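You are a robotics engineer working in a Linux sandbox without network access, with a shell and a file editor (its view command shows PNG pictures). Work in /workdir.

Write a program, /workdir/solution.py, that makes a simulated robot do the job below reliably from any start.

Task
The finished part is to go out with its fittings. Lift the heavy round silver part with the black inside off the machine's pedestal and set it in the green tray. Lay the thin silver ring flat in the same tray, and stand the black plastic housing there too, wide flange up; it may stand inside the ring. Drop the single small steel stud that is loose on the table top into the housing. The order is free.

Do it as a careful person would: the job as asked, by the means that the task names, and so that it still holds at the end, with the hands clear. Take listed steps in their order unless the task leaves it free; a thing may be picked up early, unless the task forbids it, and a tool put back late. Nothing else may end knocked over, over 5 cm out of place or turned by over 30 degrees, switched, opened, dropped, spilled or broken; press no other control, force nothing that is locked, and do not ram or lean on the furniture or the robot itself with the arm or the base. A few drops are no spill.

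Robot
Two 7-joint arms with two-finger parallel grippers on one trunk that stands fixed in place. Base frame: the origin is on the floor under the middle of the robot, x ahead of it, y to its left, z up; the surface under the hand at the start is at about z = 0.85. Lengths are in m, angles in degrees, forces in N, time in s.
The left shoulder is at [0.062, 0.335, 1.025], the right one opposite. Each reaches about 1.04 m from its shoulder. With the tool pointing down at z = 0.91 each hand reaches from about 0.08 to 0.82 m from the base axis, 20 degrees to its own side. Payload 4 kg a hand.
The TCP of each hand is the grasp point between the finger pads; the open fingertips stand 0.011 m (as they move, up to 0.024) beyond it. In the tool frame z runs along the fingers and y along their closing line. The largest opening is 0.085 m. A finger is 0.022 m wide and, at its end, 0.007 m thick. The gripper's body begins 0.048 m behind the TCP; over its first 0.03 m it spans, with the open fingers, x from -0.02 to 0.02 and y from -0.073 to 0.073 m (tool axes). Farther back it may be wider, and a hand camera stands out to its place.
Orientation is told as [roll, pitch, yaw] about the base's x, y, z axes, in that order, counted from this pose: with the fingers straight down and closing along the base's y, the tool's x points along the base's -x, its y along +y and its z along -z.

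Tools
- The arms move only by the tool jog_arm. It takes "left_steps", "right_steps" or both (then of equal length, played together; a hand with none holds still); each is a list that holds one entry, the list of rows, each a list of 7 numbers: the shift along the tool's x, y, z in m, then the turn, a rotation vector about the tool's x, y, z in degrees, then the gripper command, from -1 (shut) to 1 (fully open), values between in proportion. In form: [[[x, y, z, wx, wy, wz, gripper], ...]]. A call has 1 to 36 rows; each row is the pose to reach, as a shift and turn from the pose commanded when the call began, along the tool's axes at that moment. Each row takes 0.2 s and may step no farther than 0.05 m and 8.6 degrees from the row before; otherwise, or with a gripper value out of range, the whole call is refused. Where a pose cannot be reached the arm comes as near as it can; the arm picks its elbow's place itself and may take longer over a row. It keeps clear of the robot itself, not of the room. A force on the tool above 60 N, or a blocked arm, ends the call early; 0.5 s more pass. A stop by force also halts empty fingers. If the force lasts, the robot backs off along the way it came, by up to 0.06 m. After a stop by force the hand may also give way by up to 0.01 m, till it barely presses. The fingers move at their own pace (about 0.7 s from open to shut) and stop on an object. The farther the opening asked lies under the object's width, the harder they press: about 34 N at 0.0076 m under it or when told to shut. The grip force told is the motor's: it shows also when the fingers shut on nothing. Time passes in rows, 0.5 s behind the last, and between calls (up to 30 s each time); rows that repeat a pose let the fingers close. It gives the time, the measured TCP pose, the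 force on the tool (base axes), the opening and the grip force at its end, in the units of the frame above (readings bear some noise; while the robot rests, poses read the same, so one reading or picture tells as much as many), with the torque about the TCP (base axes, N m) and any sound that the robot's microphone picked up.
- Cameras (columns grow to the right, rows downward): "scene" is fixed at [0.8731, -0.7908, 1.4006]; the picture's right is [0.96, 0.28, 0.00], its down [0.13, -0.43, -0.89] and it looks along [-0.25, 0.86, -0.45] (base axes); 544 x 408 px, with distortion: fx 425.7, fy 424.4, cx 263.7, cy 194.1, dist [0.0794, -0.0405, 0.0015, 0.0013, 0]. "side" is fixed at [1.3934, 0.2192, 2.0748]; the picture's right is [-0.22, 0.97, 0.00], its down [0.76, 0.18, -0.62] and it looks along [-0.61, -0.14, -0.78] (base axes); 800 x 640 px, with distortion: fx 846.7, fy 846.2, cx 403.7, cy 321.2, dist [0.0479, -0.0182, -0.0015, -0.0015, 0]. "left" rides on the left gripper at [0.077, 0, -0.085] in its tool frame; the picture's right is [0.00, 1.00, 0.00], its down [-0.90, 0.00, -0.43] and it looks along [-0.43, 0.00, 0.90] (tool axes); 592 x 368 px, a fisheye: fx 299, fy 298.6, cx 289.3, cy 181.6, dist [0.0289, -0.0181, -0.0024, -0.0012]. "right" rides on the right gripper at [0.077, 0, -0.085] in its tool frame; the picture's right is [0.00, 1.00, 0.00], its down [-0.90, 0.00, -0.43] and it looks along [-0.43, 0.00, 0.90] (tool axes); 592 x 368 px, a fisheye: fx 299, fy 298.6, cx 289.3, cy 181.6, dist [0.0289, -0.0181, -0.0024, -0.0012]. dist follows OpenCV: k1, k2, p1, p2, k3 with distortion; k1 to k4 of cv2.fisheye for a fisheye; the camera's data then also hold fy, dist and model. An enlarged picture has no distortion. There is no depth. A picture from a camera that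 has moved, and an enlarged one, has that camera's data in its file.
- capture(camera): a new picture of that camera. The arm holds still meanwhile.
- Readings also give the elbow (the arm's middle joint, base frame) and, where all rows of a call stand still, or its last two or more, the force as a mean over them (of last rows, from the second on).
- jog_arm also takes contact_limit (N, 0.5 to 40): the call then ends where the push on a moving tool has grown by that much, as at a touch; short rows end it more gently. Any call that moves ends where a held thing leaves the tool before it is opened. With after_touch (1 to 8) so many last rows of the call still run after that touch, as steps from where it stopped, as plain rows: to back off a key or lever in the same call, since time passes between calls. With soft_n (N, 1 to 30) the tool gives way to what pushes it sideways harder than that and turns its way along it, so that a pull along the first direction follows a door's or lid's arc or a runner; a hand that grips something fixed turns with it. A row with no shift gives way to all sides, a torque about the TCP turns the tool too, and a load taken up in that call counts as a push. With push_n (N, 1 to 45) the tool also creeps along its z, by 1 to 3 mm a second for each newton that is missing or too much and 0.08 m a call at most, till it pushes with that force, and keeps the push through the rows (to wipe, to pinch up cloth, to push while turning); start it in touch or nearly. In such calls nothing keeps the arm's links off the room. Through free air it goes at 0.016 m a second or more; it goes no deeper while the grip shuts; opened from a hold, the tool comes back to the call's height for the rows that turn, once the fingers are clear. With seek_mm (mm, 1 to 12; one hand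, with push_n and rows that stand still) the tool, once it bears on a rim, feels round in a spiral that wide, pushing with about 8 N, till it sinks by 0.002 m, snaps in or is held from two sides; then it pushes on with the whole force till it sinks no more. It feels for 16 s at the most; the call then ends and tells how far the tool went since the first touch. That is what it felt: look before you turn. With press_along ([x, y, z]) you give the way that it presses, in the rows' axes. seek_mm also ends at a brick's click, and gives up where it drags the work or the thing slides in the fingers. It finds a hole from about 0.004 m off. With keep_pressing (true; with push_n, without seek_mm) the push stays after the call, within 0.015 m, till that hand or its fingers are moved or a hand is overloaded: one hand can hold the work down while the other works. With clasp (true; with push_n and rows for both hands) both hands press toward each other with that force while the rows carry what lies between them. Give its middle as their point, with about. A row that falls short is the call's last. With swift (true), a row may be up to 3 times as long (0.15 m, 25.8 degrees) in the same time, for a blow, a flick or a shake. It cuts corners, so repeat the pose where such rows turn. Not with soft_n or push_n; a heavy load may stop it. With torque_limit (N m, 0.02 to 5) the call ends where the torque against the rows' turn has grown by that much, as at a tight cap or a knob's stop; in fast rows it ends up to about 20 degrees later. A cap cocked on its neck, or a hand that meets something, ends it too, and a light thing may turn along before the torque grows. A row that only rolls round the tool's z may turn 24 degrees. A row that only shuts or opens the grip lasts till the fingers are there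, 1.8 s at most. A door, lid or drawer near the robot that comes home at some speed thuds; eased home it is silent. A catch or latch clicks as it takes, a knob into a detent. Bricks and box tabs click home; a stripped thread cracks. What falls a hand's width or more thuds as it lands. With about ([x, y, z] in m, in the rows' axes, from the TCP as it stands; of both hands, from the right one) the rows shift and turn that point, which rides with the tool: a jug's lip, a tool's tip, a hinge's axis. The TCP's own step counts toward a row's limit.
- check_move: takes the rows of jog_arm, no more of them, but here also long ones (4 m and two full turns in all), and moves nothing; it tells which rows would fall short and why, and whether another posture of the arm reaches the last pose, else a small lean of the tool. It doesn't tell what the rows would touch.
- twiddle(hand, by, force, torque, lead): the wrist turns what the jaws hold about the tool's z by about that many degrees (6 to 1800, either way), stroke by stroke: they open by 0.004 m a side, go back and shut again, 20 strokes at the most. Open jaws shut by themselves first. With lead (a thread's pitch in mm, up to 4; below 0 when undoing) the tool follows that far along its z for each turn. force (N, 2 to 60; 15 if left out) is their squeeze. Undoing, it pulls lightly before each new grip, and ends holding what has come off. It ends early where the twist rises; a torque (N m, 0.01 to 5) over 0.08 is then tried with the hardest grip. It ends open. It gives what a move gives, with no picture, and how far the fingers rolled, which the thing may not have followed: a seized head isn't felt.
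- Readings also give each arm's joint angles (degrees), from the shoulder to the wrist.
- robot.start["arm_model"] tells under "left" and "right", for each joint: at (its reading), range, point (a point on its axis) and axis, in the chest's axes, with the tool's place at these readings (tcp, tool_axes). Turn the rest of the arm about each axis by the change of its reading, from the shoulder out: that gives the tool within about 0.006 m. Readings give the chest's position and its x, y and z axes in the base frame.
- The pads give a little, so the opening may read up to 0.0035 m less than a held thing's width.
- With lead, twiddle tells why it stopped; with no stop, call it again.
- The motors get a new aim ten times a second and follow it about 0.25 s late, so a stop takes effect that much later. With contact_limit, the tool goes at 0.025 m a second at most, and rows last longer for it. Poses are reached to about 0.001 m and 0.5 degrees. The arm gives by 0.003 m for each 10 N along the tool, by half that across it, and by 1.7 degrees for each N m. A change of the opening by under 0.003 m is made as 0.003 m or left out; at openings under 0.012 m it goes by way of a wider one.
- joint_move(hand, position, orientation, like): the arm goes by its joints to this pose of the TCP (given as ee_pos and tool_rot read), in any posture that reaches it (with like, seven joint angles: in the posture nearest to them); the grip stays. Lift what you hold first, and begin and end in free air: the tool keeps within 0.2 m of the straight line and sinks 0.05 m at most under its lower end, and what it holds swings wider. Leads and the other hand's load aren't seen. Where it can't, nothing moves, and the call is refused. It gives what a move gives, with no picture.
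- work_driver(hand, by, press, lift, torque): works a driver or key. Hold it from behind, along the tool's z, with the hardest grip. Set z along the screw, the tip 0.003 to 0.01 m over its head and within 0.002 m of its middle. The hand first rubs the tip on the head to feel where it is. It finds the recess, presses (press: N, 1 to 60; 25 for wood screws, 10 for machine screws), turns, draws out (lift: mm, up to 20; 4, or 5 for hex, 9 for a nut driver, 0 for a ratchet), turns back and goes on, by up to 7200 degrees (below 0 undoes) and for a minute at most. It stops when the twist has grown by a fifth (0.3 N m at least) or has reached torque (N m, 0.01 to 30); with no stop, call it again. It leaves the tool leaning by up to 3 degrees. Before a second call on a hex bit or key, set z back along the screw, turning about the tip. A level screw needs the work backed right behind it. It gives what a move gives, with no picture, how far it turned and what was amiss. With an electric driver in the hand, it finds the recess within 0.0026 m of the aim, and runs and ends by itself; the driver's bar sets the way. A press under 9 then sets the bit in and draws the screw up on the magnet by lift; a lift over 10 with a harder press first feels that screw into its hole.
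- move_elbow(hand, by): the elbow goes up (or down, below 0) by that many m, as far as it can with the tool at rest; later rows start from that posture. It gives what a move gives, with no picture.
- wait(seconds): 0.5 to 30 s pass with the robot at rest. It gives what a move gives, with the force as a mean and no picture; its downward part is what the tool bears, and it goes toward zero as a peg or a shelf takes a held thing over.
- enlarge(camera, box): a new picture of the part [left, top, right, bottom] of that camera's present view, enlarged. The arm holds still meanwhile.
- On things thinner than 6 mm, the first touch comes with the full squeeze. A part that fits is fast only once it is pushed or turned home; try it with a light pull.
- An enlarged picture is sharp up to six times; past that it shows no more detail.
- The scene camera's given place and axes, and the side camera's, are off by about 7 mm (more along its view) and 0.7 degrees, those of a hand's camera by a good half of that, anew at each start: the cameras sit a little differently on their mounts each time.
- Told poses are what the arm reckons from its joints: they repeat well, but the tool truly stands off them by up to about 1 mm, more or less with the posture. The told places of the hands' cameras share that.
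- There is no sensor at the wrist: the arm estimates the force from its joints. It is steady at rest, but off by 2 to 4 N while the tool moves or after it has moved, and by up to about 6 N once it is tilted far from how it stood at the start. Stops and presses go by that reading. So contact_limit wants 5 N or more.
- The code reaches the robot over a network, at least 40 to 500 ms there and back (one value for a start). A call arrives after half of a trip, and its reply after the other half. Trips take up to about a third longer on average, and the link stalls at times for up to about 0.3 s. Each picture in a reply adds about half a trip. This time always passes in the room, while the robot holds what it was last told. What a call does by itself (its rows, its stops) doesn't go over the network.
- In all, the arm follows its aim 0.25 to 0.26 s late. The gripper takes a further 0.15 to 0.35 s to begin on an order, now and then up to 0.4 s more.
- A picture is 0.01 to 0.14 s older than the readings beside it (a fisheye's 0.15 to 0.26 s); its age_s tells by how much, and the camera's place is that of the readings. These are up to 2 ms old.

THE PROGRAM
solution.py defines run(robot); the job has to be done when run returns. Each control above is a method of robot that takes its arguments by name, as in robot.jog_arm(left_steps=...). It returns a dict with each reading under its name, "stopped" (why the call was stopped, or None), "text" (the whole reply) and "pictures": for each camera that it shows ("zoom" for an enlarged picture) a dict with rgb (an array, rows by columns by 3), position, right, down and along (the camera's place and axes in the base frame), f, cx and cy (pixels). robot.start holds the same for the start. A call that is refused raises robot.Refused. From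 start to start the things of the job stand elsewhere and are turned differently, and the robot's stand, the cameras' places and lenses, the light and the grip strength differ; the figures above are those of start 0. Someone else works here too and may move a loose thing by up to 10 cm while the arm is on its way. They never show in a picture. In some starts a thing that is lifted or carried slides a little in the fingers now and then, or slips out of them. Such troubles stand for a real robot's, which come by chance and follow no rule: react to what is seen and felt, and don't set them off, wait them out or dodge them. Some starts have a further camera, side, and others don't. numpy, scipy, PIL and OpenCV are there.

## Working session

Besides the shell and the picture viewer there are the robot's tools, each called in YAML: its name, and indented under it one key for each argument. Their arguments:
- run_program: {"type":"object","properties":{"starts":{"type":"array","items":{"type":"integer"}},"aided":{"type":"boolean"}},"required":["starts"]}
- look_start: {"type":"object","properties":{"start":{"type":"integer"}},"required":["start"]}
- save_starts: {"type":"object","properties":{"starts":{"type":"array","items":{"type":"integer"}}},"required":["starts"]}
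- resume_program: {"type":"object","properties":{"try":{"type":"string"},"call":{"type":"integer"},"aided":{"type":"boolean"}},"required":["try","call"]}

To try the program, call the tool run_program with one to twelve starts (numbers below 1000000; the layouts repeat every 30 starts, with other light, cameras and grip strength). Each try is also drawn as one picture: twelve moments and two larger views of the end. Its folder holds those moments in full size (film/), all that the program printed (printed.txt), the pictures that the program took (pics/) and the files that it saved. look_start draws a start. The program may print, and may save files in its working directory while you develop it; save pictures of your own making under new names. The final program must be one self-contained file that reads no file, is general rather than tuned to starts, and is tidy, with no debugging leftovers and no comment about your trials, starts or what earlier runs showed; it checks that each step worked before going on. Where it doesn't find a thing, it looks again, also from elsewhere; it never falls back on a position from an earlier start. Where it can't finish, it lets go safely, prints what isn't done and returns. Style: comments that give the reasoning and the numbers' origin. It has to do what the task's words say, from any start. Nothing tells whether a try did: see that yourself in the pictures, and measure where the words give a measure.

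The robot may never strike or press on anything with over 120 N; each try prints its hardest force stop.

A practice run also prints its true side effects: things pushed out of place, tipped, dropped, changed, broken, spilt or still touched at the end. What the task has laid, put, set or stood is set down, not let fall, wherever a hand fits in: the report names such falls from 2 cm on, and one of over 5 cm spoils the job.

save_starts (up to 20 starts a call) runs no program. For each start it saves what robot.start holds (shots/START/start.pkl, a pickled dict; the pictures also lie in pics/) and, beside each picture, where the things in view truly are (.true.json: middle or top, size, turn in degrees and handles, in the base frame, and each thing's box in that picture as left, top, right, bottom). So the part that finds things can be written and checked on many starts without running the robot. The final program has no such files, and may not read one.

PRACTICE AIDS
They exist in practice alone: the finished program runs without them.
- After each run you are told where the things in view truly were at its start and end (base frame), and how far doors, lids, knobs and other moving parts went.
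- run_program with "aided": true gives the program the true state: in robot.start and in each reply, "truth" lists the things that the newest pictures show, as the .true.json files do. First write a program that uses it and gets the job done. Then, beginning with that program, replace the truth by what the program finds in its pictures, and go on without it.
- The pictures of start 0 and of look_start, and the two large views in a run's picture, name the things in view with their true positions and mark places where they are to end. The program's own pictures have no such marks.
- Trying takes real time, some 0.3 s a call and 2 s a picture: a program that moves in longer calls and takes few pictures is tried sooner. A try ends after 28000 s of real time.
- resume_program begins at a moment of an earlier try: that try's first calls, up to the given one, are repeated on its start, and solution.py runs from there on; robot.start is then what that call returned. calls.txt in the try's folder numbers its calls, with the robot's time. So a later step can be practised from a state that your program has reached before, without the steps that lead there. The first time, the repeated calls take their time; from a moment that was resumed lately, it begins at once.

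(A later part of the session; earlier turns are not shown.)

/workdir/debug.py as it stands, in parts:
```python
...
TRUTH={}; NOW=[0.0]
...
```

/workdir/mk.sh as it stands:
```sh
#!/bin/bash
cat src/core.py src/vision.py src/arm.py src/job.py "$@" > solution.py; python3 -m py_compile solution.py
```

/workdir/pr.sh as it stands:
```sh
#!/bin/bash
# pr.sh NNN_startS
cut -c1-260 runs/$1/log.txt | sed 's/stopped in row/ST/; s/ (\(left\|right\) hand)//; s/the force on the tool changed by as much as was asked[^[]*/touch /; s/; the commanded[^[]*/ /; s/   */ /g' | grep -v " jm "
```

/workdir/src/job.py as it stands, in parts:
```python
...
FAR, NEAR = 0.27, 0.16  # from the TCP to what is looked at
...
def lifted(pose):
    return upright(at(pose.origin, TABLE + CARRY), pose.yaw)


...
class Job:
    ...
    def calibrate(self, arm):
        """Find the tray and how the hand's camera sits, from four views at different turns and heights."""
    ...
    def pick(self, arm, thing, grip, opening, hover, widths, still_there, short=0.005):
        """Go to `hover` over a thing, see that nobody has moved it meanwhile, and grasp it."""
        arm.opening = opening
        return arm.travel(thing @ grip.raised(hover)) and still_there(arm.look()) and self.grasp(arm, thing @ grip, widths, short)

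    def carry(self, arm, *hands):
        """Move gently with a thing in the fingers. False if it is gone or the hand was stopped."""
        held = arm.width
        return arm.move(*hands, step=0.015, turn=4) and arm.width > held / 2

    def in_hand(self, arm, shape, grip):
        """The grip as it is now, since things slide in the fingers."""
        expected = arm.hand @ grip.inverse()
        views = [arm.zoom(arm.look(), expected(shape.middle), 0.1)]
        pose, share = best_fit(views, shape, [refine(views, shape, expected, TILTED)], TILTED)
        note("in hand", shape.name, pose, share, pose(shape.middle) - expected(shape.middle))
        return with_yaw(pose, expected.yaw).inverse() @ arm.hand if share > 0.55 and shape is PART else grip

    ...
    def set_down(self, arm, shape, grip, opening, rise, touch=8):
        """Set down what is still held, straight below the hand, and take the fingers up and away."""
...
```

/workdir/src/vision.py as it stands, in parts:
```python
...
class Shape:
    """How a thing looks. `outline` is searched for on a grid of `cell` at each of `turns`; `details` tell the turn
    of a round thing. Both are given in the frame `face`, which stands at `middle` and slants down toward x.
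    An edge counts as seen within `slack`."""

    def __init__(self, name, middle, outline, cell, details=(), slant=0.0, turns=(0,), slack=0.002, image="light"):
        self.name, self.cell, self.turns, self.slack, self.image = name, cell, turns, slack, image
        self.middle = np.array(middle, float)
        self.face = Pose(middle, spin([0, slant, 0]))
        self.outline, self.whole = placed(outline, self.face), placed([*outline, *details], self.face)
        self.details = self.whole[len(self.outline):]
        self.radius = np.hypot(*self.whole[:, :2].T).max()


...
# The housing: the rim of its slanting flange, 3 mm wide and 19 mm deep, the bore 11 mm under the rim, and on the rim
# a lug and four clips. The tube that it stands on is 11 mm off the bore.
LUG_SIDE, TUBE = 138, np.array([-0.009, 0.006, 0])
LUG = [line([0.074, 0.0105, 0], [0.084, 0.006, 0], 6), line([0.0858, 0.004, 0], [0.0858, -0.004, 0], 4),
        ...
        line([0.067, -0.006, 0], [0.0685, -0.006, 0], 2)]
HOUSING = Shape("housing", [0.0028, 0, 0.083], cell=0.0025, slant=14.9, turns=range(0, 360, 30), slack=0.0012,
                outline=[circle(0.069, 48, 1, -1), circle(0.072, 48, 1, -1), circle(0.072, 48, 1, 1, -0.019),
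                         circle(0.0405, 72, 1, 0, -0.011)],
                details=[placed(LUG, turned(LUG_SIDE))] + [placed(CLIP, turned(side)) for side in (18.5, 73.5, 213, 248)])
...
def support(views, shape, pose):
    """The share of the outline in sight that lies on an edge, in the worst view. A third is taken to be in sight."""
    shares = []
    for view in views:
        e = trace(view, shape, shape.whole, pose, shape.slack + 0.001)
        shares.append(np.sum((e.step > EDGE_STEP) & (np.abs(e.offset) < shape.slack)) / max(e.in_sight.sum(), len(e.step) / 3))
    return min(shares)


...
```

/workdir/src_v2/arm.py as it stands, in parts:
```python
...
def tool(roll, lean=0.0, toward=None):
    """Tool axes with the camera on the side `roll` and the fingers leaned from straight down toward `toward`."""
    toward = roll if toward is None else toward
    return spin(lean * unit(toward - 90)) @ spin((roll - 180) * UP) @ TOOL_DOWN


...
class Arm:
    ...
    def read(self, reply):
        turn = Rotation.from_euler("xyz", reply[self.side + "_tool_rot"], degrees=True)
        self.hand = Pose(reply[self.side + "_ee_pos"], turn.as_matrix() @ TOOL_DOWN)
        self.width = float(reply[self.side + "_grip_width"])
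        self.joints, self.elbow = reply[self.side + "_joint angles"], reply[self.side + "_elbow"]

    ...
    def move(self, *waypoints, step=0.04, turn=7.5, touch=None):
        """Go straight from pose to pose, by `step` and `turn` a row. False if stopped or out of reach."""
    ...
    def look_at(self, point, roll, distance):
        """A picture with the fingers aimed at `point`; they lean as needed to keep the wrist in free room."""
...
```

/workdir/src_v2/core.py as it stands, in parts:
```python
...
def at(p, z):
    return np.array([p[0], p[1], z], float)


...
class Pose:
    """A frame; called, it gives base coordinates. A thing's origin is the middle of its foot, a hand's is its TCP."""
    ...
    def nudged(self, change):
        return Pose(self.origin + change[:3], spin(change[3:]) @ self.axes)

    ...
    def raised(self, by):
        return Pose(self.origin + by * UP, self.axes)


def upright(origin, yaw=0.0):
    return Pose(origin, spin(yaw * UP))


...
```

View /workdir/m.png

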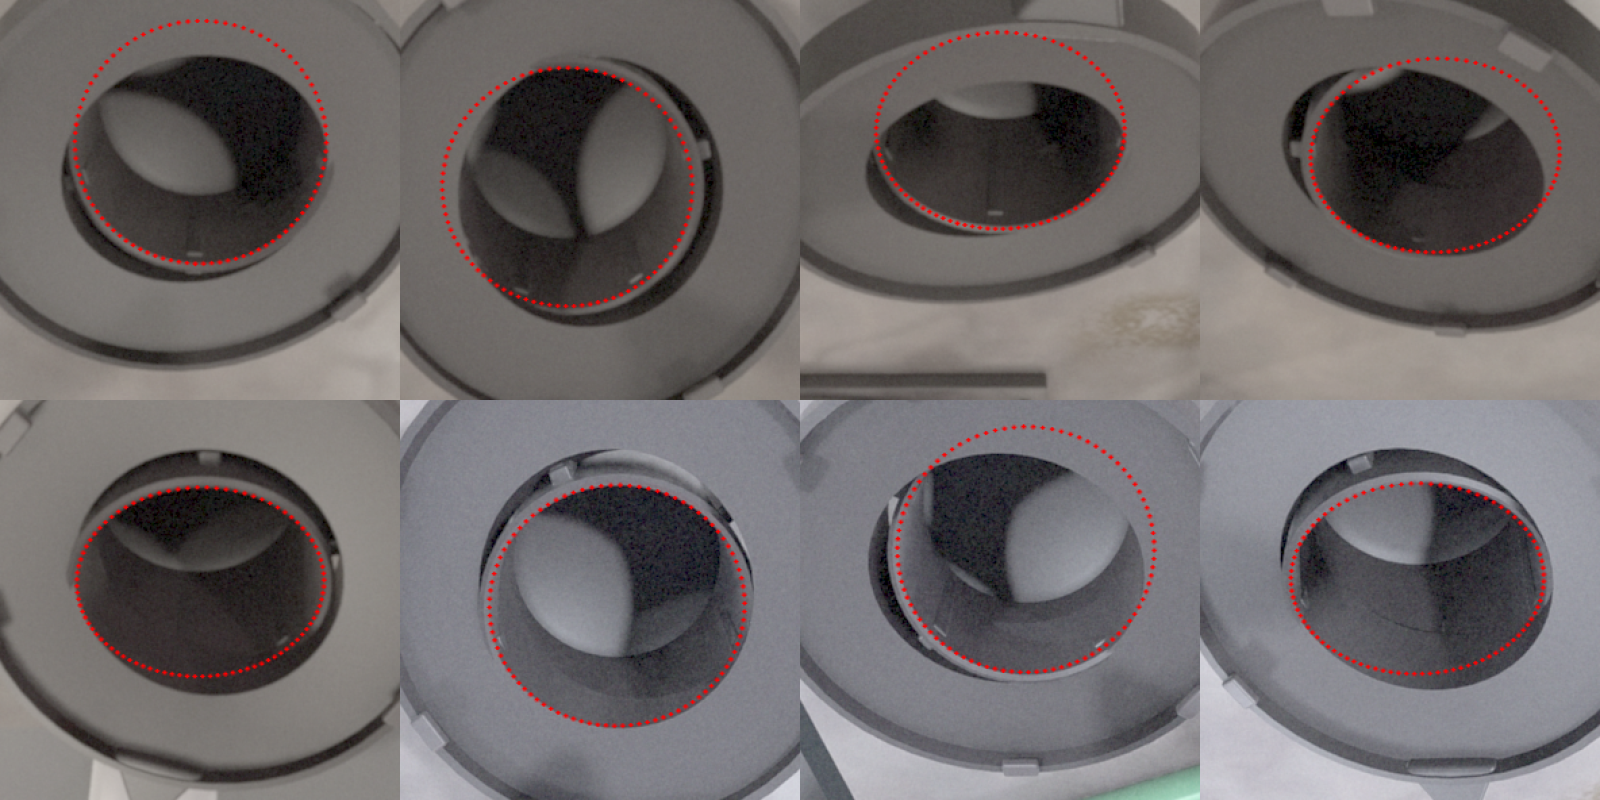

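```bash
cd /workdir && python3 - <<'E'
s=open('src/vision.py').read()
s=s.replace('''    An edge counts as seen within `slack`."""

    def __init__(self, name, middle, outline, cell, details=(), slant=0.0, turns=(0,), slack=0.002, image="light"):
        self.name, self.cell, self.turns, self.slack, self.image = name, cell, turns, slack, image
''','''    An edge counts as seen within `slack`; `shows` is the share of the edges that can be seen at one time."""

    def __init__(self, name, middle, outline, cell, details=(), slant=0.0, turns=(0,), slack=0.002, shows=1.0, image="light"):
        self.name, self.cell, self.turns, self.slack, self.shows, self.image = name, cell, turns, slack, shows, image
''')
s=s.replace("slack=0.0012,\n","slack=0.0012, shows=0.82,\n")
s=s.replace("    return min(shares)","    return min(shares) / shape.shows")
s=s.replace("LUG_SIDE, TUBE = 138, np.array([-0.009, 0.006, 0])","LUG_SIDE, TUBE = 138, np.array([-0.007, 0.005, 0])").replace("is 11 mm off the bore","is 9 mm off the bore")
open('src/vision.py','w').write(s)
E
cat > x7.py <<'E'

def tp(t):
    p=upright(at(t['centre'],t['centre'][2]-.05),t['yaw']); return p@upright([0.0091,0.0007,0],42.3)@upright([-0.0028,0,0])
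def _run(robot):
    job=Job(robot); arm=job.left
    job.calibrate(arm)
    for y,z in [(0.056,0.065),(0.056,0.075),(0.056,0.083),(-0.053,0.065)]:
        arm.look_at([0.38,0.32,.93],270,FAR)
        h=tp(TRUTH['plastic housing'])
        roll=180+h.yaw%180
        grip=Pose([0,y,z],tool(roll-h.yaw))
        ok=job.pick(arm,h,grip,0.06,0.075,(0.02,0.05),lambda v:True)
        w0=arm.width
        if ok:
            job.carry(arm,lifted(h)@grip); w1=arm.width
            job.in_hand(arm,HOUSING,grip); t1=TRUTH['plastic housing']['tilt']
            a=arm.aim
            for k in range(2): arm.move(a.raised(0.045),a,a.nudged([.045,0,0,0,0,0]),a,a.nudged([0,.045,0,0,0,0]),a,step=0.048)
            job.in_hand(arm,HOUSING,grip)
            print(y,z,'w',w0,w1,arm.width,'tilt',t1,TRUTH['plastic housing']['tilt'])
            job.set_down(arm,HOUSING,grip,0.06,0.075)
        else: print(y,z,'no grasp')
E
./mk.sh debug.py x7.py
```

```text
(no output)
```

run_program:
  starts: [61,17,63]
  aided: true

```text
start 61: the program ran to its end; ended at 153 s after 102 calls; force stops 0; side effects: none; picture: runs/035_start61/film.png
truly, at the start (base frame, m): round part middle [0.93, -0.134, 0.992], turned -90.0 degrees; outfeed tray top [0.412, 0.0, 0.854], turned -90.0 degrees; bezel ring middle [0.642, -0.12, 0.865], turned -90.0 degrees; plastic housing middle [0.422, 0.326, 0.9], turned -167.0 degrees; spare stud middle [0.317, -0.261, 0.86], turned -112.0 degrees; outfeed tray middle [0.412, 0.0, 0.862], turned -90.0 degrees
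truly, at the end (base frame, m): round part middle [0.93, -0.134, 0.992], turned -90.0 degrees; outfeed tray top [0.412, 0.0, 0.854], turned -90.0 degrees; bezel ring middle [0.642, -0.12, 0.865], turned -90.0 degrees; plastic housing middle [0.419, 0.312, 0.9], turned -170.0 degrees; spare stud middle [0.317, -0.261, 0.86], turned -112.0 degrees; outfeed tray middle [0.412, 0.0, 0.862], turned -90.0 degrees; top machine drawer middle [0.396, 0.605, 0.67], slid to 0.0 (shut 0.0, open 0.4)
truly, parts that move: first chain link turns from -4 (shut) to 46 (open) degrees: 1.5 at the start, 1.5 to 1.5 on the way, 1.5 at the end; second chain link turns from -4 (shut) to 46 (open) degrees: -1.7 at the start, -1.7 to -1.7 on the way, -1.7 at the end; third chain link turns from -4 (shut) to 46 (open) degrees: 44.4 at the start, 44.4 to 44.4 on the way, 44.4 at the end; eighth chain link turns from -4 (shut) to 46 (open) degrees: 0 at the start, 0 to 0 on the way, 0 at the end; ninth chain link turns from -4 (shut) to 46 (open) degrees: 0 at the start, 0 to 0 on the way, 0 at the end; seventh chain link turns from -4 (shut) to 46 (open) degrees: -0 at the start, -0 to -0 on the way, -0 at the end; tenth chain link turns from -4 (shut) to 46 (open) degrees: 0 at the start, 0 to 0 on the way, 0 at the end; fourth chain link turns from -4 (shut) to 46 (open) degrees: 45.6 at the start, 45.6 to 45.6 on the way, 45.6 at the end
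0.056 0.065 w 0.0312 0.0304 0.0292 tilt 4 7
0.056 0.075 w 0.0312 0.0308 0.0308 tilt 2 2
0.056 0.083 w 0.0312 0.0312 0.0312 tilt 0 0
-0.053 0.065 w 0.0392 0.04 0.0404 tilt 4 4

start 17: the program ran to its end; ended at 182 s after 102 calls; force stops 0; side effects: none; picture: runs/035_start17/film.png
truly, at the start (base frame, m): round part middle [0.93, -0.134, 0.992], turned -90.0 degrees; outfeed tray top [0.331, 0.0, 0.854], turned -90.0 degrees; bezel ring middle [0.577, -0.275, 0.865], turned -94.0 degrees; plastic housing middle [0.361, 0.355, 0.9], turned 84.0 degrees; spare stud middle [0.447, -0.246, 0.86], turned 122.0 degrees; outfeed tray middle [0.331, 0.0, 0.862], turned -90.0 degrees
truly, at the end (base frame, m): round part middle [0.93, -0.134, 0.992], turned -90.0 degrees; outfeed tray top [0.331, 0.0, 0.854], turned -90.0 degrees; bezel ring middle [0.577, -0.275, 0.865], turned -94.0 degrees; plastic housing middle [0.347, 0.363, 0.9], turned 83.0 degrees; spare stud middle [0.447, -0.246, 0.86], turned 122.0 degrees; top machine drawer middle [0.396, 0.605, 0.67], slid to 0.0 (shut 0.0, open 0.4); infeed tray middle [0.391, 0.773, 0.862], turned -90.0 degrees; outfeed tray middle [0.331, 0.0, 0.862], turned -90.0 degrees
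truly, parts that move: first chain link turns from -4 (shut) to 46 (open) degrees: 1.5 at the start, 1.5 to 1.5 on the way, 1.5 at the end; second chain link turns from -4 (shut) to 46 (open) degrees: -1.7 at the start, -1.7 to -1.7 on the way, -1.7 at the end; third chain link turns from -4 (shut) to 46 (open) degrees: 44.4 at the start, 44.4 to 44.4 on the way, 44.4 at the end; eighth chain link turns from -4 (shut) to 46 (open) degrees: 0 at the start, 0 to 0 on the way, 0 at the end; ninth chain link turns from -4 (shut) to 46 (open) degrees: 0 at the start, 0 to 0 on the way, 0 at the end; seventh chain link turns from -4 (shut) to 46 (open) degrees: -0 at the start, -0 to -0 on the way, -0 at the end; fourth chain link turns from -4 (shut) to 46 (open) degrees: 45.6 at the start, 45.6 to 45.6 on the way, 45.6 at the end; tenth chain link turns from -4 (shut) to 46 (open) degrees: 0 at the start, 0 to 0 on the way, 0 at the end
0.056 0.065 w 0.0315 0.0299 0.0299 tilt 4 4
0.056 0.075 w 0.0315 0.0313 0.0299 tilt 1 5
0.056 0.083 w 0.0315 0.0313 0.0313 tilt 0 0
-0.053 0.065 w 0.0391 0.0384 0.0384 tilt 3 3

start 63: the program ran to its end; ended at 162 s after 101 calls; force stops 0; side effects: none; picture: runs/035_start63/film.png
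truly, at the start (base frame, m): round part middle [0.93, -0.185, 0.992], turned -90.0 degrees; outfeed tray top [0.419, -0.05, 0.854], turned -90.0 degrees; bezel ring middle [0.642, -0.152, 0.865], turned 92.0 degrees; plastic housing middle [0.374, 0.299, 0.9], turned -13.0 degrees; spare stud middle [0.312, -0.412, 0.86], turned 13.0 degrees; outfeed tray middle [0.419, -0.05, 0.862], turned -90.0 degrees
truly, at the end (base frame, m): round part middle [0.93, -0.185, 0.992], turned -90.0 degrees; outfeed tray top [0.419, -0.05, 0.854], turned -90.0 degrees; bezel ring middle [0.642, -0.152, 0.865], turned 92.0 degrees; plastic housing middle [0.383, 0.311, 0.9], turned -14.0 degrees; spare stud middle [0.312, -0.412, 0.86], turned 13.0 degrees; outfeed tray middle [0.419, -0.05, 0.862], turned -90.0 degrees; top machine drawer middle [0.396, 0.555, 0.67], slid to 0.0 (shut 0.0, open 0.4)
truly, parts that move: first chain link turns from -4 (shut) to 46 (open) degrees: 1.5 at the start, 1.5 to 1.5 on the way, 1.5 at the end; second chain link turns from -4 (shut) to 46 (open) degrees: -1.7 at the start, -1.7 to -1.7 on the way, -1.7 at the end; third chain link turns from -4 (shut) to 46 (open) degrees: 44.4 at the start, 44.4 to 44.4 on the way, 44.4 at the end; fourth chain link turns from -4 (shut) to 46 (open) degrees: 45.6 at the start, 45.6 to 45.6 on the way, 45.6 at the end; eighth chain link turns from -4 (shut) to 46 (open) degrees: 0 at the start, 0 to 0 on the way, 0 at the end; seventh chain link turns from -4 (shut) to 46 (open) degrees: -0 at the start, -0 to -0 on the way, -0 at the end; ninth chain link turns from -4 (shut) to 46 (open) degrees: 0 at the start, 0 to 0 on the way, 0 at the end; sixth chain link turns from -4 (shut) to 46 (open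) degrees: 44.5 at the start, 44.5 to 44.5 on the way, 44.5 at the end
0.056 0.065 w 0.0318 0.0304 0.0304 tilt 5 6
0.056 0.075 w 0.0311 0.0304 0.0304 tilt 3 3
0.056 0.083 w 0.0315 0.0311 0.0311 tilt 1 1
-0.053 0.065 w 0.0395 0.0395 0.0395 tilt 4 5
```

```bash
cd /workdir && for s in 61 17 63; do ./pr.sh 035_start$s | grep -E "in hand" | cut -c1-170; done; ./pr.sh 033_start62 | cut -c1-200 | sed -n '/248.3/,$p' | head -60
```

```text
 41.4 in hand housing: [0.4215 0.318 0.8935] t7.7 y-125.0 0.8776 [-0.0021 -0.0011 -0.0033] | true [0.423,0.323,0.941] t4 y-167.0
 47.6 in hand housing: [0.4248 0.3158 0.8924] t10.4 y-127.5 0.8514 [-0.0013 0.0003 -0.0046] | true [0.425,0.323,0.939] t7 y-169.0
 73.3 in hand housing: [0.4241 0.3135 0.8963] t4.9 y-125.1 0.835 [-0.0024 -0.0026 -0.0009] | true [0.427,0.317,0.944] t2 y-167.0
 79.6 in hand housing: [0.425 0.3135 0.8962] t5.6 y-125.1 0.835 [-0.0029 -0.0025 -0. ] | true [0.427,0.317,0.944] t2 y-167.0
 104.7 in hand housing: [0.4225 0.3113 0.8966] t3.6 y-123.7 0.8202 [-0.0016 -0.0021 0.0007] | true [0.427,0.314,0.945] t0 y-166.0
 111.1 in hand housing: [0.4219 0.3114 0.8967] t3.0 y-123.6 0.8202 [-0.0018 -0.0027 0.0002] | true [0.427,0.314,0.945] t0 y-166.0
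 137.1 in hand housing: [0.4001 0.3302 0.8975] t18.9 y-172.7 0.7156 [-0.0046 -0.0038 -0.0022] | true [0.420,0.312,0.942] t4 y-169.0
 143.2 in hand housing: [0.4084 0.3137 0.893 ] t4.9 y-124.7 0.9472 [-0.0041 -0.0022 -0.0033] | true [0.421,0.312,0.942] t4 y-169.0
 49.4 in hand housing: [0.354 0.3608 0.8918] t4.7 y127.0 0.9448 [-0.002 0.0012 -0.0044] | true [0.358,0.355,0.941] t4 y84.0
 57.0 in hand housing: [0.3539 0.361 0.8909] t4.8 y127.0 0.9229 [-0.0022 0.0013 -0.0051] | true [0.358,0.355,0.940] t4 y84.0
 86.9 in hand housing: [0.3523 0.3607 0.8946] t1.6 y129.6 0.9091 [-0.0035 0.002 -0.0018] | true [0.353,0.355,0.944] t1 y87.0
 94.6 in hand housing: [0.3484 0.3624 0.8917] t5.2 y126.4 0.9473 [-0.0014 0.0009 -0.0042] | true [0.353,0.355,0.941] t5 y84.0
 124.1 in hand housing: [0.3474 0.3619 0.8955] t0.7 y131.8 0.9473 [-0.004 0.0022 -0.0009] | true [0.348,0.355,0.945] t0 y89.0
 131.6 in hand housing: [0.3467 0.3617 0.8953] t0.9 y131.8 0.9558 [-0.0032 0.0019 -0.0008] | true [0.347,0.355,0.945] t0 y89.0
 162.1 in hand housing: [0.3476 0.3703 0.8929] t2.5 y128.6 0.8758 [-0.0023 0.0053 -0.0035] | true [0.346,0.362,0.942] t3 y86.0
 169.7 in hand housing: [0.3472 0.3728 0.8937] t4.3 y129.3 0.9424 [-0.002 0.0047 -0.0025] | true [0.346,0.361,0.942] t3 y86.0
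 42.1 in hand housing: [0.3771 0.3063 0.8913] t6.4 y30.4 0.9372 [ 0.0015 0.0017 -0.0056] | true [0.374,0.303,0.941] t5 y-13.0
 48.5 in hand housing: [0.3768 0.3061 0.891 ] t6.5 y30.6 0.9259 [ 0.0009 0.0021 -0.0051] | true [0.374,0.302,0.941] t6 y-13.0
 76.1 in hand housing: [0.3788 0.3089 0.892 ] t3.2 y29.1 0.9062 [ 0.0016 0.0024 -0.0031] | true [0.373,0.308,0.942] t3 y-14.0
 82.6 in hand housing: [0.3779 0.3092 0.893 ] t3.5 y29.1 0.9146 [ 0.0004 0.0025 -0.0021] | true [0.372,0.308,0.942] t3 y-14.0
 110.5 in hand housing: [0.3792 0.3108 0.8946] t2.1 y33.2 0.9372 [ 0.0022 0.0029 -0.0005] | true [0.375,0.312,0.944] t1 y-10.0
 117.0 in hand housing: [0.3793 0.3109 0.8943] t2.1 y33.2 0.9598 [ 0.0021 0.0028 -0.0007] | true [0.375,0.312,0.944] t1 y-10.0
 145.1 in hand housing: [0.393 0.3058 0.8945] t6.0 y30.0 0.9364 [ 0.005 0.0013 -0.0017] | true [0.381,0.312,0.943] t4 y-13.0
 151.8 in hand housing: [0.3931 0.3058 0.894 ] t6.1 y30.0 0.9778 [ 0.0049 0.0007 -0.0022] | true [0.381,0.312,0.942] t5 y-13.0
 248.3 inside stud: None 0.3569 | true [0.294,-0.398,0.860] t0 y-142.0
 253.6 spot stud: [ 0.291 -0.396 0.862] t0.0 y0.0 0.2521 | true [0.294,-0.398,0.860] t0 y-142.0
 265.2 stud stud: [ 0.294 -0.398 0.868] t0.0 y0.0 0.3395 | true [0.294,-0.398,0.860] t0 y-142.0
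 277.5 #154 r [ 0.2941 -0.3981 0.8764] [0.0, -0.2, -89.9] w0.0137 g22.8 F[-0.3, -1.3, -0.7] [-7, 8, 11, 136, -2, 36, 109]
 285.5 #155 r [ 0.4275 -0.0297 1.0002] [-0.1, 0.2, -89.9] w0.0133 g22.9 F[0.3, -0.2, -1.1] [35, 25, -6, 83, 2, 72, 49]
 288.6 #156 r [0.4241 0.1392 0.9999] [-0.1, 0.1, -90.0] w0.0133 g23.1 F[1.6, -1.4, -2.2] [49, 42, -6, 53, 4, 85, 36]
 289.9 unmoved housing: [0.4238 0.1496 0.854 ] t0.0 y62.9 0.72 0.0098 | true [0.417,0.150,0.904] t0 y14.0
 291.8 #159 r [0.4237 0.1392 1.0002] [-0.1, 0.2, -89.9] w0.0133 g23.1 F[0.6, -1.4, -2.1] [49, 42, -6, 53, 4, 85, 36]
 294.9 #160 r [ 0.4269 -0.0305 0.9998] [-0.1, 0.2, -90.0] w0.0133 g23.0 F[0.5, -0.7, -1.7] [35, 25, -5, 84, 2, 72, 49]
 296.3 #161 r [ 0.427 -0.0298 1. ] [0.0, -0.1, -90.0] w0.0133 g22.5 F[0.8, -0.2, -1.5] [36, 25, -5, 83, 2, 72, 49]
 301.5 #162 r [ 0.4265 -0.0298 0.9121] [0.0, -0.1, -90.0] w0.0133 g22.4 F[1.3, -0.3, -1.6] [36, 30, -6, 92, 3, 58, 48]
 304.0 #163 r [ 0.4272 -0.0294 0.8886] [0.0, -0.1, -90.0] w0.0133 g22.7 F[-0.1, 0.4, 0.3] ST 8: touch [36, 32, -6, 94, 4, 54, 48]
 336.6 sighting housing: [0.4226 0.1518 0.8495] t0.8 y61.2 0.7946 | true [0.417,0.150,0.904] t0 y14.0
 347.2 measured housing: [0.4228 0.1465 0.8559] t3.6 y61.3 0.7411 | true [0.417,0.150,0.904] t0 y14.0
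 369.7 spot stud: [ 0.4267 -0.0338 0.862 ] t0.0 y0.0 0.2036 | true [0.427,-0.029,0.864] t0 y-126.0
 380.9 stud stud: [ 0.4277 -0.0308 0.874 ] t0.0 y0.0 0.0812 | true [0.427,-0.029,0.864] t0 y-126.0
 380.9 spot stud: [0.1757 0.2842 0.862 ] t0.0 y0.0 0.1427 | true [0.427,-0.029,0.864] t0 y-126.0
 385.2 spot stud: [0.2997 0.1482 0.862 ] t0.0 y0.0 0.167 | true [0.427,-0.029,0.864] t0 y-126.0
 398.0 stud stud: [0.3217 0.1212 0.868 ] t0.0 y0.0 0.0857 | true [0.427,-0.029,0.864] t0 y-126.0
 398.0 spot stud: [ 0.4247 -0.0348 0.862 ] t0.0 y0.0 0.0755 | true [0.427,-0.029,0.864] t0 y-126.0
 404.1 spot stud: [ 0.174 -0.305 0.862] t0.0 y0.0 0.0747 | true [0.427,-0.029,0.864] t0 y-126.0
 404.1 spot stud: [ 0.174 -0.283 0.862] t0.0 y0.0 0.0715 | true [0.427,-0.029,0.864] t0 y-126.0
 409.2 spot stud: [ 0.492 -0.248 0.862] t0.0 y0.0 0.0446 | true [0.427,-0.029,0.864] t0 y-126.0
 409.2 spot stud: [ 0.46 -0.179 0.862] t0.0 y0.0 0.0402 | true [0.427,-0.029,0.864] t0 y-126.0
 414.4 spot stud: [ 0.174 -0.345 0.862] t0.0 y0.0 0.0451 | true [0.427,-0.029,0.864] t0 y-126.0
 414.4 spot stud: [ 0.6 -0.597 0.862] t0.0 y0.0 0.0403 | true [0.427,-0.029,0.864] t0 y-126.0
 421.6 spot stud: [ 0.373 -0.23 0.862] t0.0 y0.0 0.0642 | true [0.427,-0.029,0.864] t0 y-126.0
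 421.6 spot stud: [ 0.519 -0.713 0.862] t0.0 y0.0 0.0574 | true [0.427,-0.029,0.864] t0 y-126.0
 427.4 spot stud: [ 0.425 -0.027 0.862] t0.0 y0.0 0.0892 | true [0.427,-0.029,0.864] t0 y-126.0
 427.4 spot stud: [ 0.491 -0.243 0.862] t0.0 y0.0 0.0493 | true [0.427,-0.029,0.864] t0 y-126.0
 432.4 spot stud: [ 0.422 -0.025 0.862] t0.0 y0.0 0.3629 | true [0.427,-0.029,0.864] t0 y-126.0
 445.3 stud stud: [ 0.427 -0.03 0.874] t0.0 y0.0 0.0861 | true [0.427,-0.029,0.864] t0 y-126.0
 445.3 spot stud: [ 0.636 -0.313 0.862] t0.0 y0.0 0.1009 | true [0.427,-0.029,0.864] t0 y-126.0
 451.0 spot stud: [ 0.3253 -0.1345 0.862 ] t0.0 y0.0 0.0472 | true [0.427,-0.029,0.864] t0 y-126.0
 451.0 spot stud: [ 0.4593 -0.1675 0.862 ] t0.0 y0.0 0.0424 | true [0.427,-0.029,0.864] t0 y-126.0
 456.1 spot stud: [0.2793 0.2025 0.862 ] t0.0 y0.0 0.0814 | true [0.427,-0.029,0.864] t0 y-126.0
 456.1 spot stud: [ 0.4933 -0.2435 0.862 ] t0.0 y0.0 0.064 | true [0.427,-0.029,0.864] t0 y-126.0
 466.9 sighting round part: [ 0.9274 -0.0869 0.9648] t0.8 y12.4 0.85 | true [0.930,-0.085,0.992] t0 y-90.0
 470.7 measured round part: [ 0.9286 -0.0873 0.9631] t0.5 y12.3 0.8739 | true [0.930,-0.085,0.992] t0 y-90.0
 475.4 #260 r [ 0.8572 -0.0868 1.0903] [0.1, 47.0, 180.0] w0.0851 g0.1 F[0.8, -1.1, 1.2] [46, 68, 102, 47, -85, 67, 6]
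 484.6 #265 r [ 0.9237 -0.0873 1.0116] [0.0, 47.0, 179.9] w0.0692 g0.6 F[0.7, 0.1, 1.1] ST 12: touch [36, 74, 99, 32, -87, 61, -3]
 486.9 #266 r [ 0.9227 -0.0874 1.0131] [-0.3, 47.2, 179.7] w0.0622 g22.7 F[2.3, -0.3, 3.1] [36, 74, 99, 33, -87, 61, -2]
 488.3 #267 r [ 0.9229 -0.0874 1.0132] [-0.2, 46.5, 179.7] w0.0622 g23.1 F[-0.3, -1.7, -6.3] [36, 74, 99, 31, -86, 62, -4]
 490.1 #268 r [ 0.9006 -0.0971 1.0183] [-0.9, 46.4, 179.4] w0.0622 g23.0 F[-0.1, -1.6, -10.6] [40, 73, 97, 43, -87, 61, 5]
 491.9 #269 r [ 0.8768 -0.1079 1.0192] [0.5, 46.2, -179.6] w0.0622 g22.5 F[2.6, -1.6, -12.1] [45, 72, 98, 52, -89, 62, 11]
 492.8 #270 r [ 0.8728 -0.1091 1.0213] [1.1, 49.0, -179.1] w0.0622 g23.1 F[1.4, 0.2, -13.1] [48, 73, 98, 58, -90, 58, 15]
 494.6 #271 r [ 0.8677 -0.1107 1.0328] [0.7, 51.8, -179.4] w0.0622 g23.1 F[1.4, -2.0, -12.7] [50, 72, 98, 62, -92, 55, 18]
 495.9 #272 r [ 0.8675 -0.1107 1.0446] [0.6, 51.7, -179.4] w0.0622 g22.7 F[0.5, -1.6, -12.4] [49, 72, 100, 61, -92, 57, 17]
 497.1 #273 r [ 0.8679 -0.1104 1.0567] [0.1, 52.2, -179.8] w0.0622 g23.0 F[1.1, -1.7, -14.0] [49, 71, 100, 60, -92, 57, 17]
 503.5 #274 r [ 0.6189 -0.1123 1.0561] [-0.1, 46.9, -145.2] w0.0622 g22.8 F[1.6, 0.3, -15.1] [67, 50, 100, 107, -95, 78, 84]
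 506.0 #275 r [ 0.6193 -0.1124 1.0562] [0.0, 46.8, -145.1] w0.0622 g22.6 F[-0.1, 1.5, -13.6] [67, 36, 85, 107, -87, 60, 84]
 508.4 #276 r [ 0.6194 -0.1124 0.9464] [-0.4, 47.3, -145.2] w0.0622 g22.6 F[3.3, -0.8, -12.9] [60, 46, 74, 116, -107, 61, 104]
 510.2 #277 r [ 0.592 -0.1028 0.9474] [0.7, 44.9, -137.1] w0.0063 g2.0 F[-0.1, 1.7, 0.1] ST 4: the held thing left the tool [60, 44, 75, 117, -101, 64, 107]
 511.6 #278 r [ 0.5916 -0.103 0.9471] [0.6, 44.8, -137.2] w0.0 g18.8 F[0.5, 1.8, 1.0] [60, 44, 75, 117, -101, 64, 107]
 513.6 #279 r [ 0.5918 -0.1031 1.0077] [0.7, 44.8, -137.1] w0.0 g18.4 F[0.4, 1.3, 0.0] [64, 38, 80, 112, -90, 63, 97]
 522.8 sighting round part: [ 0.5965 -0.1207 0.9087] t25.3 y63.7 0.6333 | true [0.615,-0.107,0.880] t0 y-44.0
 533.8 measured round part: [ 0.6164 -0.1078 0.8521] t1.2 y-122.0 0.9083 | true [0.615,-0.107,0.880] t0 y-44.0
 543.0 unmoved round part: [ 0.6163 -0.1095 0.85 ] t0.0 y-122.0 0.82 0.0007 | true [0.615,-0.107,0.880] t0 y-44.0
 548.9 #299 r [ 0.6169 -0.1092 0.8886] [0.0, -0.3, -152.2] w0.0622 g23.0 F[1.5, -1.5, -2.2] [24, 47, 5, 64, -4, 69, 9]
 550.8 #300 r [ 0.6167 -0.109 0.9132] [-0.1, -0.4, -152.2] w0.0622 g23.0 F[-0.1, 0.1, -17.2] [24, 46, 5, 62, -4, 73, 9]
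```

```bash
cd /workdir && for s in 60 61 62 63 65 66 67 68 69 70 71 73; do ./pr.sh 033_start$s | grep -E "(in hand) (ring|round)|left the tool|watch" | cut -c1-190 | sed "s/^/$s /"; done
```

```text
60  106.1 in hand ring: [0.4114 0.0784 0.903 ] t3.2 y-3.1 0.75 [-0.0025 -0.0035 0.0072] | true [0.416,0.083,0.911] t1 y-119.0
60  242.8 #135 l [0.4329 0.0298 0.9648] [0.2, -0.6, 8.9] w0.026 g33.3 F[0.9, 1.5, 2.8] ST 3: the held thing left the tool [23, 29, -25, 86, 14, 67, 120]
60  428.4 #242 r [ 0.8776 -0.1585 1.0358] [0.2, 47.4, -179.9] w0.0 g27.5 F[-1.0, 1.9, 1.5] ST 5: the held thing left the tool [43, 71, 98, 57, -92, 62, 19]
60  479.6 in hand round part: [ 0.4162 -0.0892 0.8951] t2.6 y102.9 0.9615 [ 0.0013 0.0011 -0.0019] | true [0.412,-0.086,0.923] t2 y1.0
60  531.4 in hand round part: [ 0.4155 -0.0909 0.8955] t1.6 y103.2 0.8814 [ 0.0004 -0.0009 0.0004] | true [0.412,-0.089,0.923] t1 y1.0
60  574.0 in hand round part: [ 0.4167 -0.0917 0.8964] t2.6 y45.3 0.9167 [ 0.0009 -0.0013 -0.0001] | true [0.413,-0.090,0.924] t2 y3.0
60  617.6 in hand round part: [ 0.4159 -0.09 0.8966] t1.9 y47.9 0.8833 [ 0.0006 -0.001 0.0007] | true [0.412,-0.088,0.924] t2 y6.0
60  661.2 in hand round part: [ 0.4163 -0.0892 0.8978] t1.5 y50.8 0.9138 [ 0.0007 -0.0001 0.0017] | true [0.413,-0.088,0.925] t1 y9.0
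61  97.5 in hand ring: [0.4101 0.0773 0.9004] t11.3 y0.9 0.5077 [-0.003 -0.0032 0.0034] | true [0.413,0.080,0.888] t13 y-39.0
61  172.7 #105 l [0.3716 0.3487 0.9613] [0.2, 0.0, 55.7] w0.0288 g34.8 F[-0.5, 0.8, -2.6] ST 4: the held thing left the tool [-4, 7, -1, 116, 0, 57, 128]
61  440.5 #274 r [ 0.6202 -0.1586 1.0648] [-0.2, 46.2, -145.1] w0.0 g28.5 F[-1.6, 2.5, -1.8] ST 1: the held thing left the tool [61, 32, 83, 106, -83, 61, 87]
61  484.5 in hand round part: [ 0.4133 -0.0884 0.8984] t0.4 y-13.5 0.9062 [ 0.0018 -0.0004 0.0025] | true [0.412,-0.086,0.926] t0 y-56.0
62  106.5 in hand ring: [0.4152 0.121 0.9234] t24.3 y168.6 0.5593 [-0.0073 -0.0047 0.0257] | true [0.420,0.132,0.889] t14 y-29.0
62  510.2 #277 r [ 0.592 -0.1028 0.9474] [0.7, 44.9, -137.1] w0.0063 g2.0 F[-0.1, 1.7, 0.1] ST 4: the held thing left the tool [60, 44, 75, 117, -101, 64, 107]
62  558.8 in hand round part: [ 0.4232 -0.0376 0.8996] t0.4 y-122.2 0.9074 [0.0011 0.0008 0.0027] | true [0.420,-0.036,0.927] t0 y-44.0
62  606.2 in hand round part: [ 0.4213 -0.0397 0.8964] t1.1 y119.1 0.9474 [ 0.0005 -0.0001 0.0013] | true [0.419,-0.037,0.924] t1 y-43.0
62  646.1 #364 r [ 0.4173 -0.047 0.9365] [-3.0, 9.4, -151.2] w0.0155 g22.5 F[-1.2, -2.8, 8.6] ST 2: the held thing left the tool [40, 20, 4, 105, -5, 46, -4]
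62  687.9 in hand round part: [ 0.4214 -0.0404 0.8949] t1.1 y119.8 0.9474 [ 0.0004 -0.0005 0.0004] | true [0.418,-0.038,0.923] t1 y-42.0
62  732.6 in hand round part: [ 0.422 -0.0384 0.8965] t0.7 y59.2 0.9074 [ 0.0006 -0.0003 0.0009] | true [0.419,-0.037,0.924] t1 y-43.0
63  95.5 in hand ring: [0.4183 0.0255 0.9019] t2.4 y19.9 0.7833 [-0.0007 -0.0057 0.0063] | true [0.422,0.032,0.912] t1 y145.0
63  340.9 in hand round part: [ 0.4189 -0.1403 0.9011] t3.5 y101.8 0.9359 [ 0.0002 -0.0027 0.0025] | true [0.416,-0.140,0.928] t5 y0.0
65  117.2 in hand ring: [0.3988 0.0771 0.9041] t4.5 y1.3 0.7627 [-0.0007 -0.0036 0.0078] | true [0.402,0.082,0.912] t1 y-117.0
65  716.4 in hand round part: [ 0.3997 -0.0866 0.9017] t3.4 y106.7 0.974 [ 0.0009 -0.0013 0.0027] | true [0.396,-0.087,0.929] t5 y5.0
65  764.1 in hand round part: [ 0.3995 -0.0893 0.8955] t1.3 y-9.6 0.8889 [ 0.0008 0.001 -0.0001] | true [0.396,-0.090,0.923] t1 y9.0
65  802.9 in hand round part: [ 0.399 -0.0904 0.8954] t0.8 y-8.4 0.8393 [0.0005 0.0006 0.0003] | true [0.395,-0.091,0.923] t0 y10.0
65  841.9 in hand round part: [ 0.3996 -0.0892 0.8957] t0.6 y-127.1 0.8333 [0.0008 0.0003 0.0009] | true [0.396,-0.090,0.923] t1 y11.0
65  881.0 in hand round part: [ 0.3999 -0.0889 0.8952] t0.8 y-125.5 0.8148 [0.0005 0.0007 0.0001] | true [0.396,-0.090,0.923] t1 y13.0
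65  919.5 in hand round part: [ 0.3987 -0.0886 0.896 ] t0.7 y-3.2 0.8929 [0.0009 0.0007 0.0003] | true [0.395,-0.089,0.924] t1 y15.0
66  114.8 in hand ring: [0.4088 0.1256 0.9023] t3.3 y-4.3 0.7581 [ 0.0003 -0.0055 0.0057] | true [0.412,0.132,0.911] t0 y-38.0
66  390.6 in hand round part: [ 0.4084 -0.0414 0.9008] t4.4 y104.5 0.9744 [ 0.0006 -0.0025 0.0017] | true [0.405,-0.042,0.929] t5 y3.0
67  87.4 in hand ring: [0.3066 0.0787 0.8993] t2.4 y-1.8 0.746 [-0.0027 -0.0032 0.0031] | true [0.310,0.083,0.910] t0 y60.0
67  308.7 #195 r [ 0.5217 -0.139 0.9486] [2.2, 37.0, -117.6] w0.0 g15.6 F[0.2, 2.0, -2.9] ST 12: the held thing left the tool [54, 36, 73, 117, -80, 70, 119]
67  351.0 in hand round part: [ 0.312 -0.0865 0.8939] t1.5 y-50.3 0.86 [ 0.002 0.0014 -0.0018] | true [0.307,-0.087,0.922] t0 y-32.0
68  108.1 in hand ring: [0.405 0.0734 0.9044] t3.4 y-4.3 0.7627 [-0.0013 -0.0067 0.0081] | true [0.409,0.081,0.912] t1 y-38.0
68  401.5 in hand round part: [ 0.4044 -0.0893 0.9006] t5.2 y-134.2 0.8718 [-0.0003 -0.0019 0.0009] | true [0.402,-0.091,0.929] t5 y4.0
69  108.3 in hand ring: [0.4247 0.027 0.9075] t6.1 y33.0 0.7667 [-0.0027 -0.004 0.0114] | true [0.429,0.034,0.912] t1 y147.0
69  405.4 in hand round part: [ 0.4285 -0.1349 0.8994] t5.2 y99.7 0.9747 [-0.001 -0.0012 0.001 ] | true [0.425,-0.138,0.928] t5 y-2.0
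70  101.5 in hand ring: [0.3574 0.1286 0.8987] t1.0 y48.6 0.9 [-0.0024 -0.0034 0.0027] | true [0.361,0.133,0.911] t0 y47.0
70  372.0 in hand round part: [ 0.3606 -0.0382 0.899 ] t0.7 y112.7 0.9615 [ 0.0002 0.0001 -0.0001] | true [0.356,-0.038,0.927] t1 y11.0
71  108.5 in hand ring: [0.3415 0.0781 0.9023] t2.7 y-45.3 0.8148 [-0.0014 -0.0035 0.0061] | true [0.346,0.083,0.912] t1 y-35.0
71  379.6 in hand round part: [ 0.3438 -0.0878 0.8997] t3.9 y122.4 0.9359 [ 0.0011 -0.0011 0.0019] | true [0.340,-0.090,0.927] t5 y20.0
73  95.3 in hand ring: [0.4142 0.0767 0.9026] t4.1 y-4.3 0.7667 [ 0.0004 -0.0035 0.0069] | true [0.417,0.081,0.911] t0 y-118.0
73  300.4 #185 r [ 0.8696 -0.1562 1.0318] [0.3, 49.2, -179.6] w0.0149 g24.3 F[-0.9, -0.8, 0.2] ST 1: the held thing left the tool [46, 71, 98, 63, -94, 59, 23]
73  333.5 #210 r [ 0.8057 -0.1571 1.064 ] [-0.5, 50.5, 179.3] w0.0391 g1.9 F[0.1, -2.1, -1.4] ST 5: the held thing left the tool [54, 70, 106, 77, -97, 64, 30]
73  379.3 in hand round part: [ 0.4142 -0.0874 0.8955] t1.6 y109.2 0.9359 [-0.0002 0.0016 -0.002 ] | true [0.414,-0.089,0.925] t1 y7.0
```

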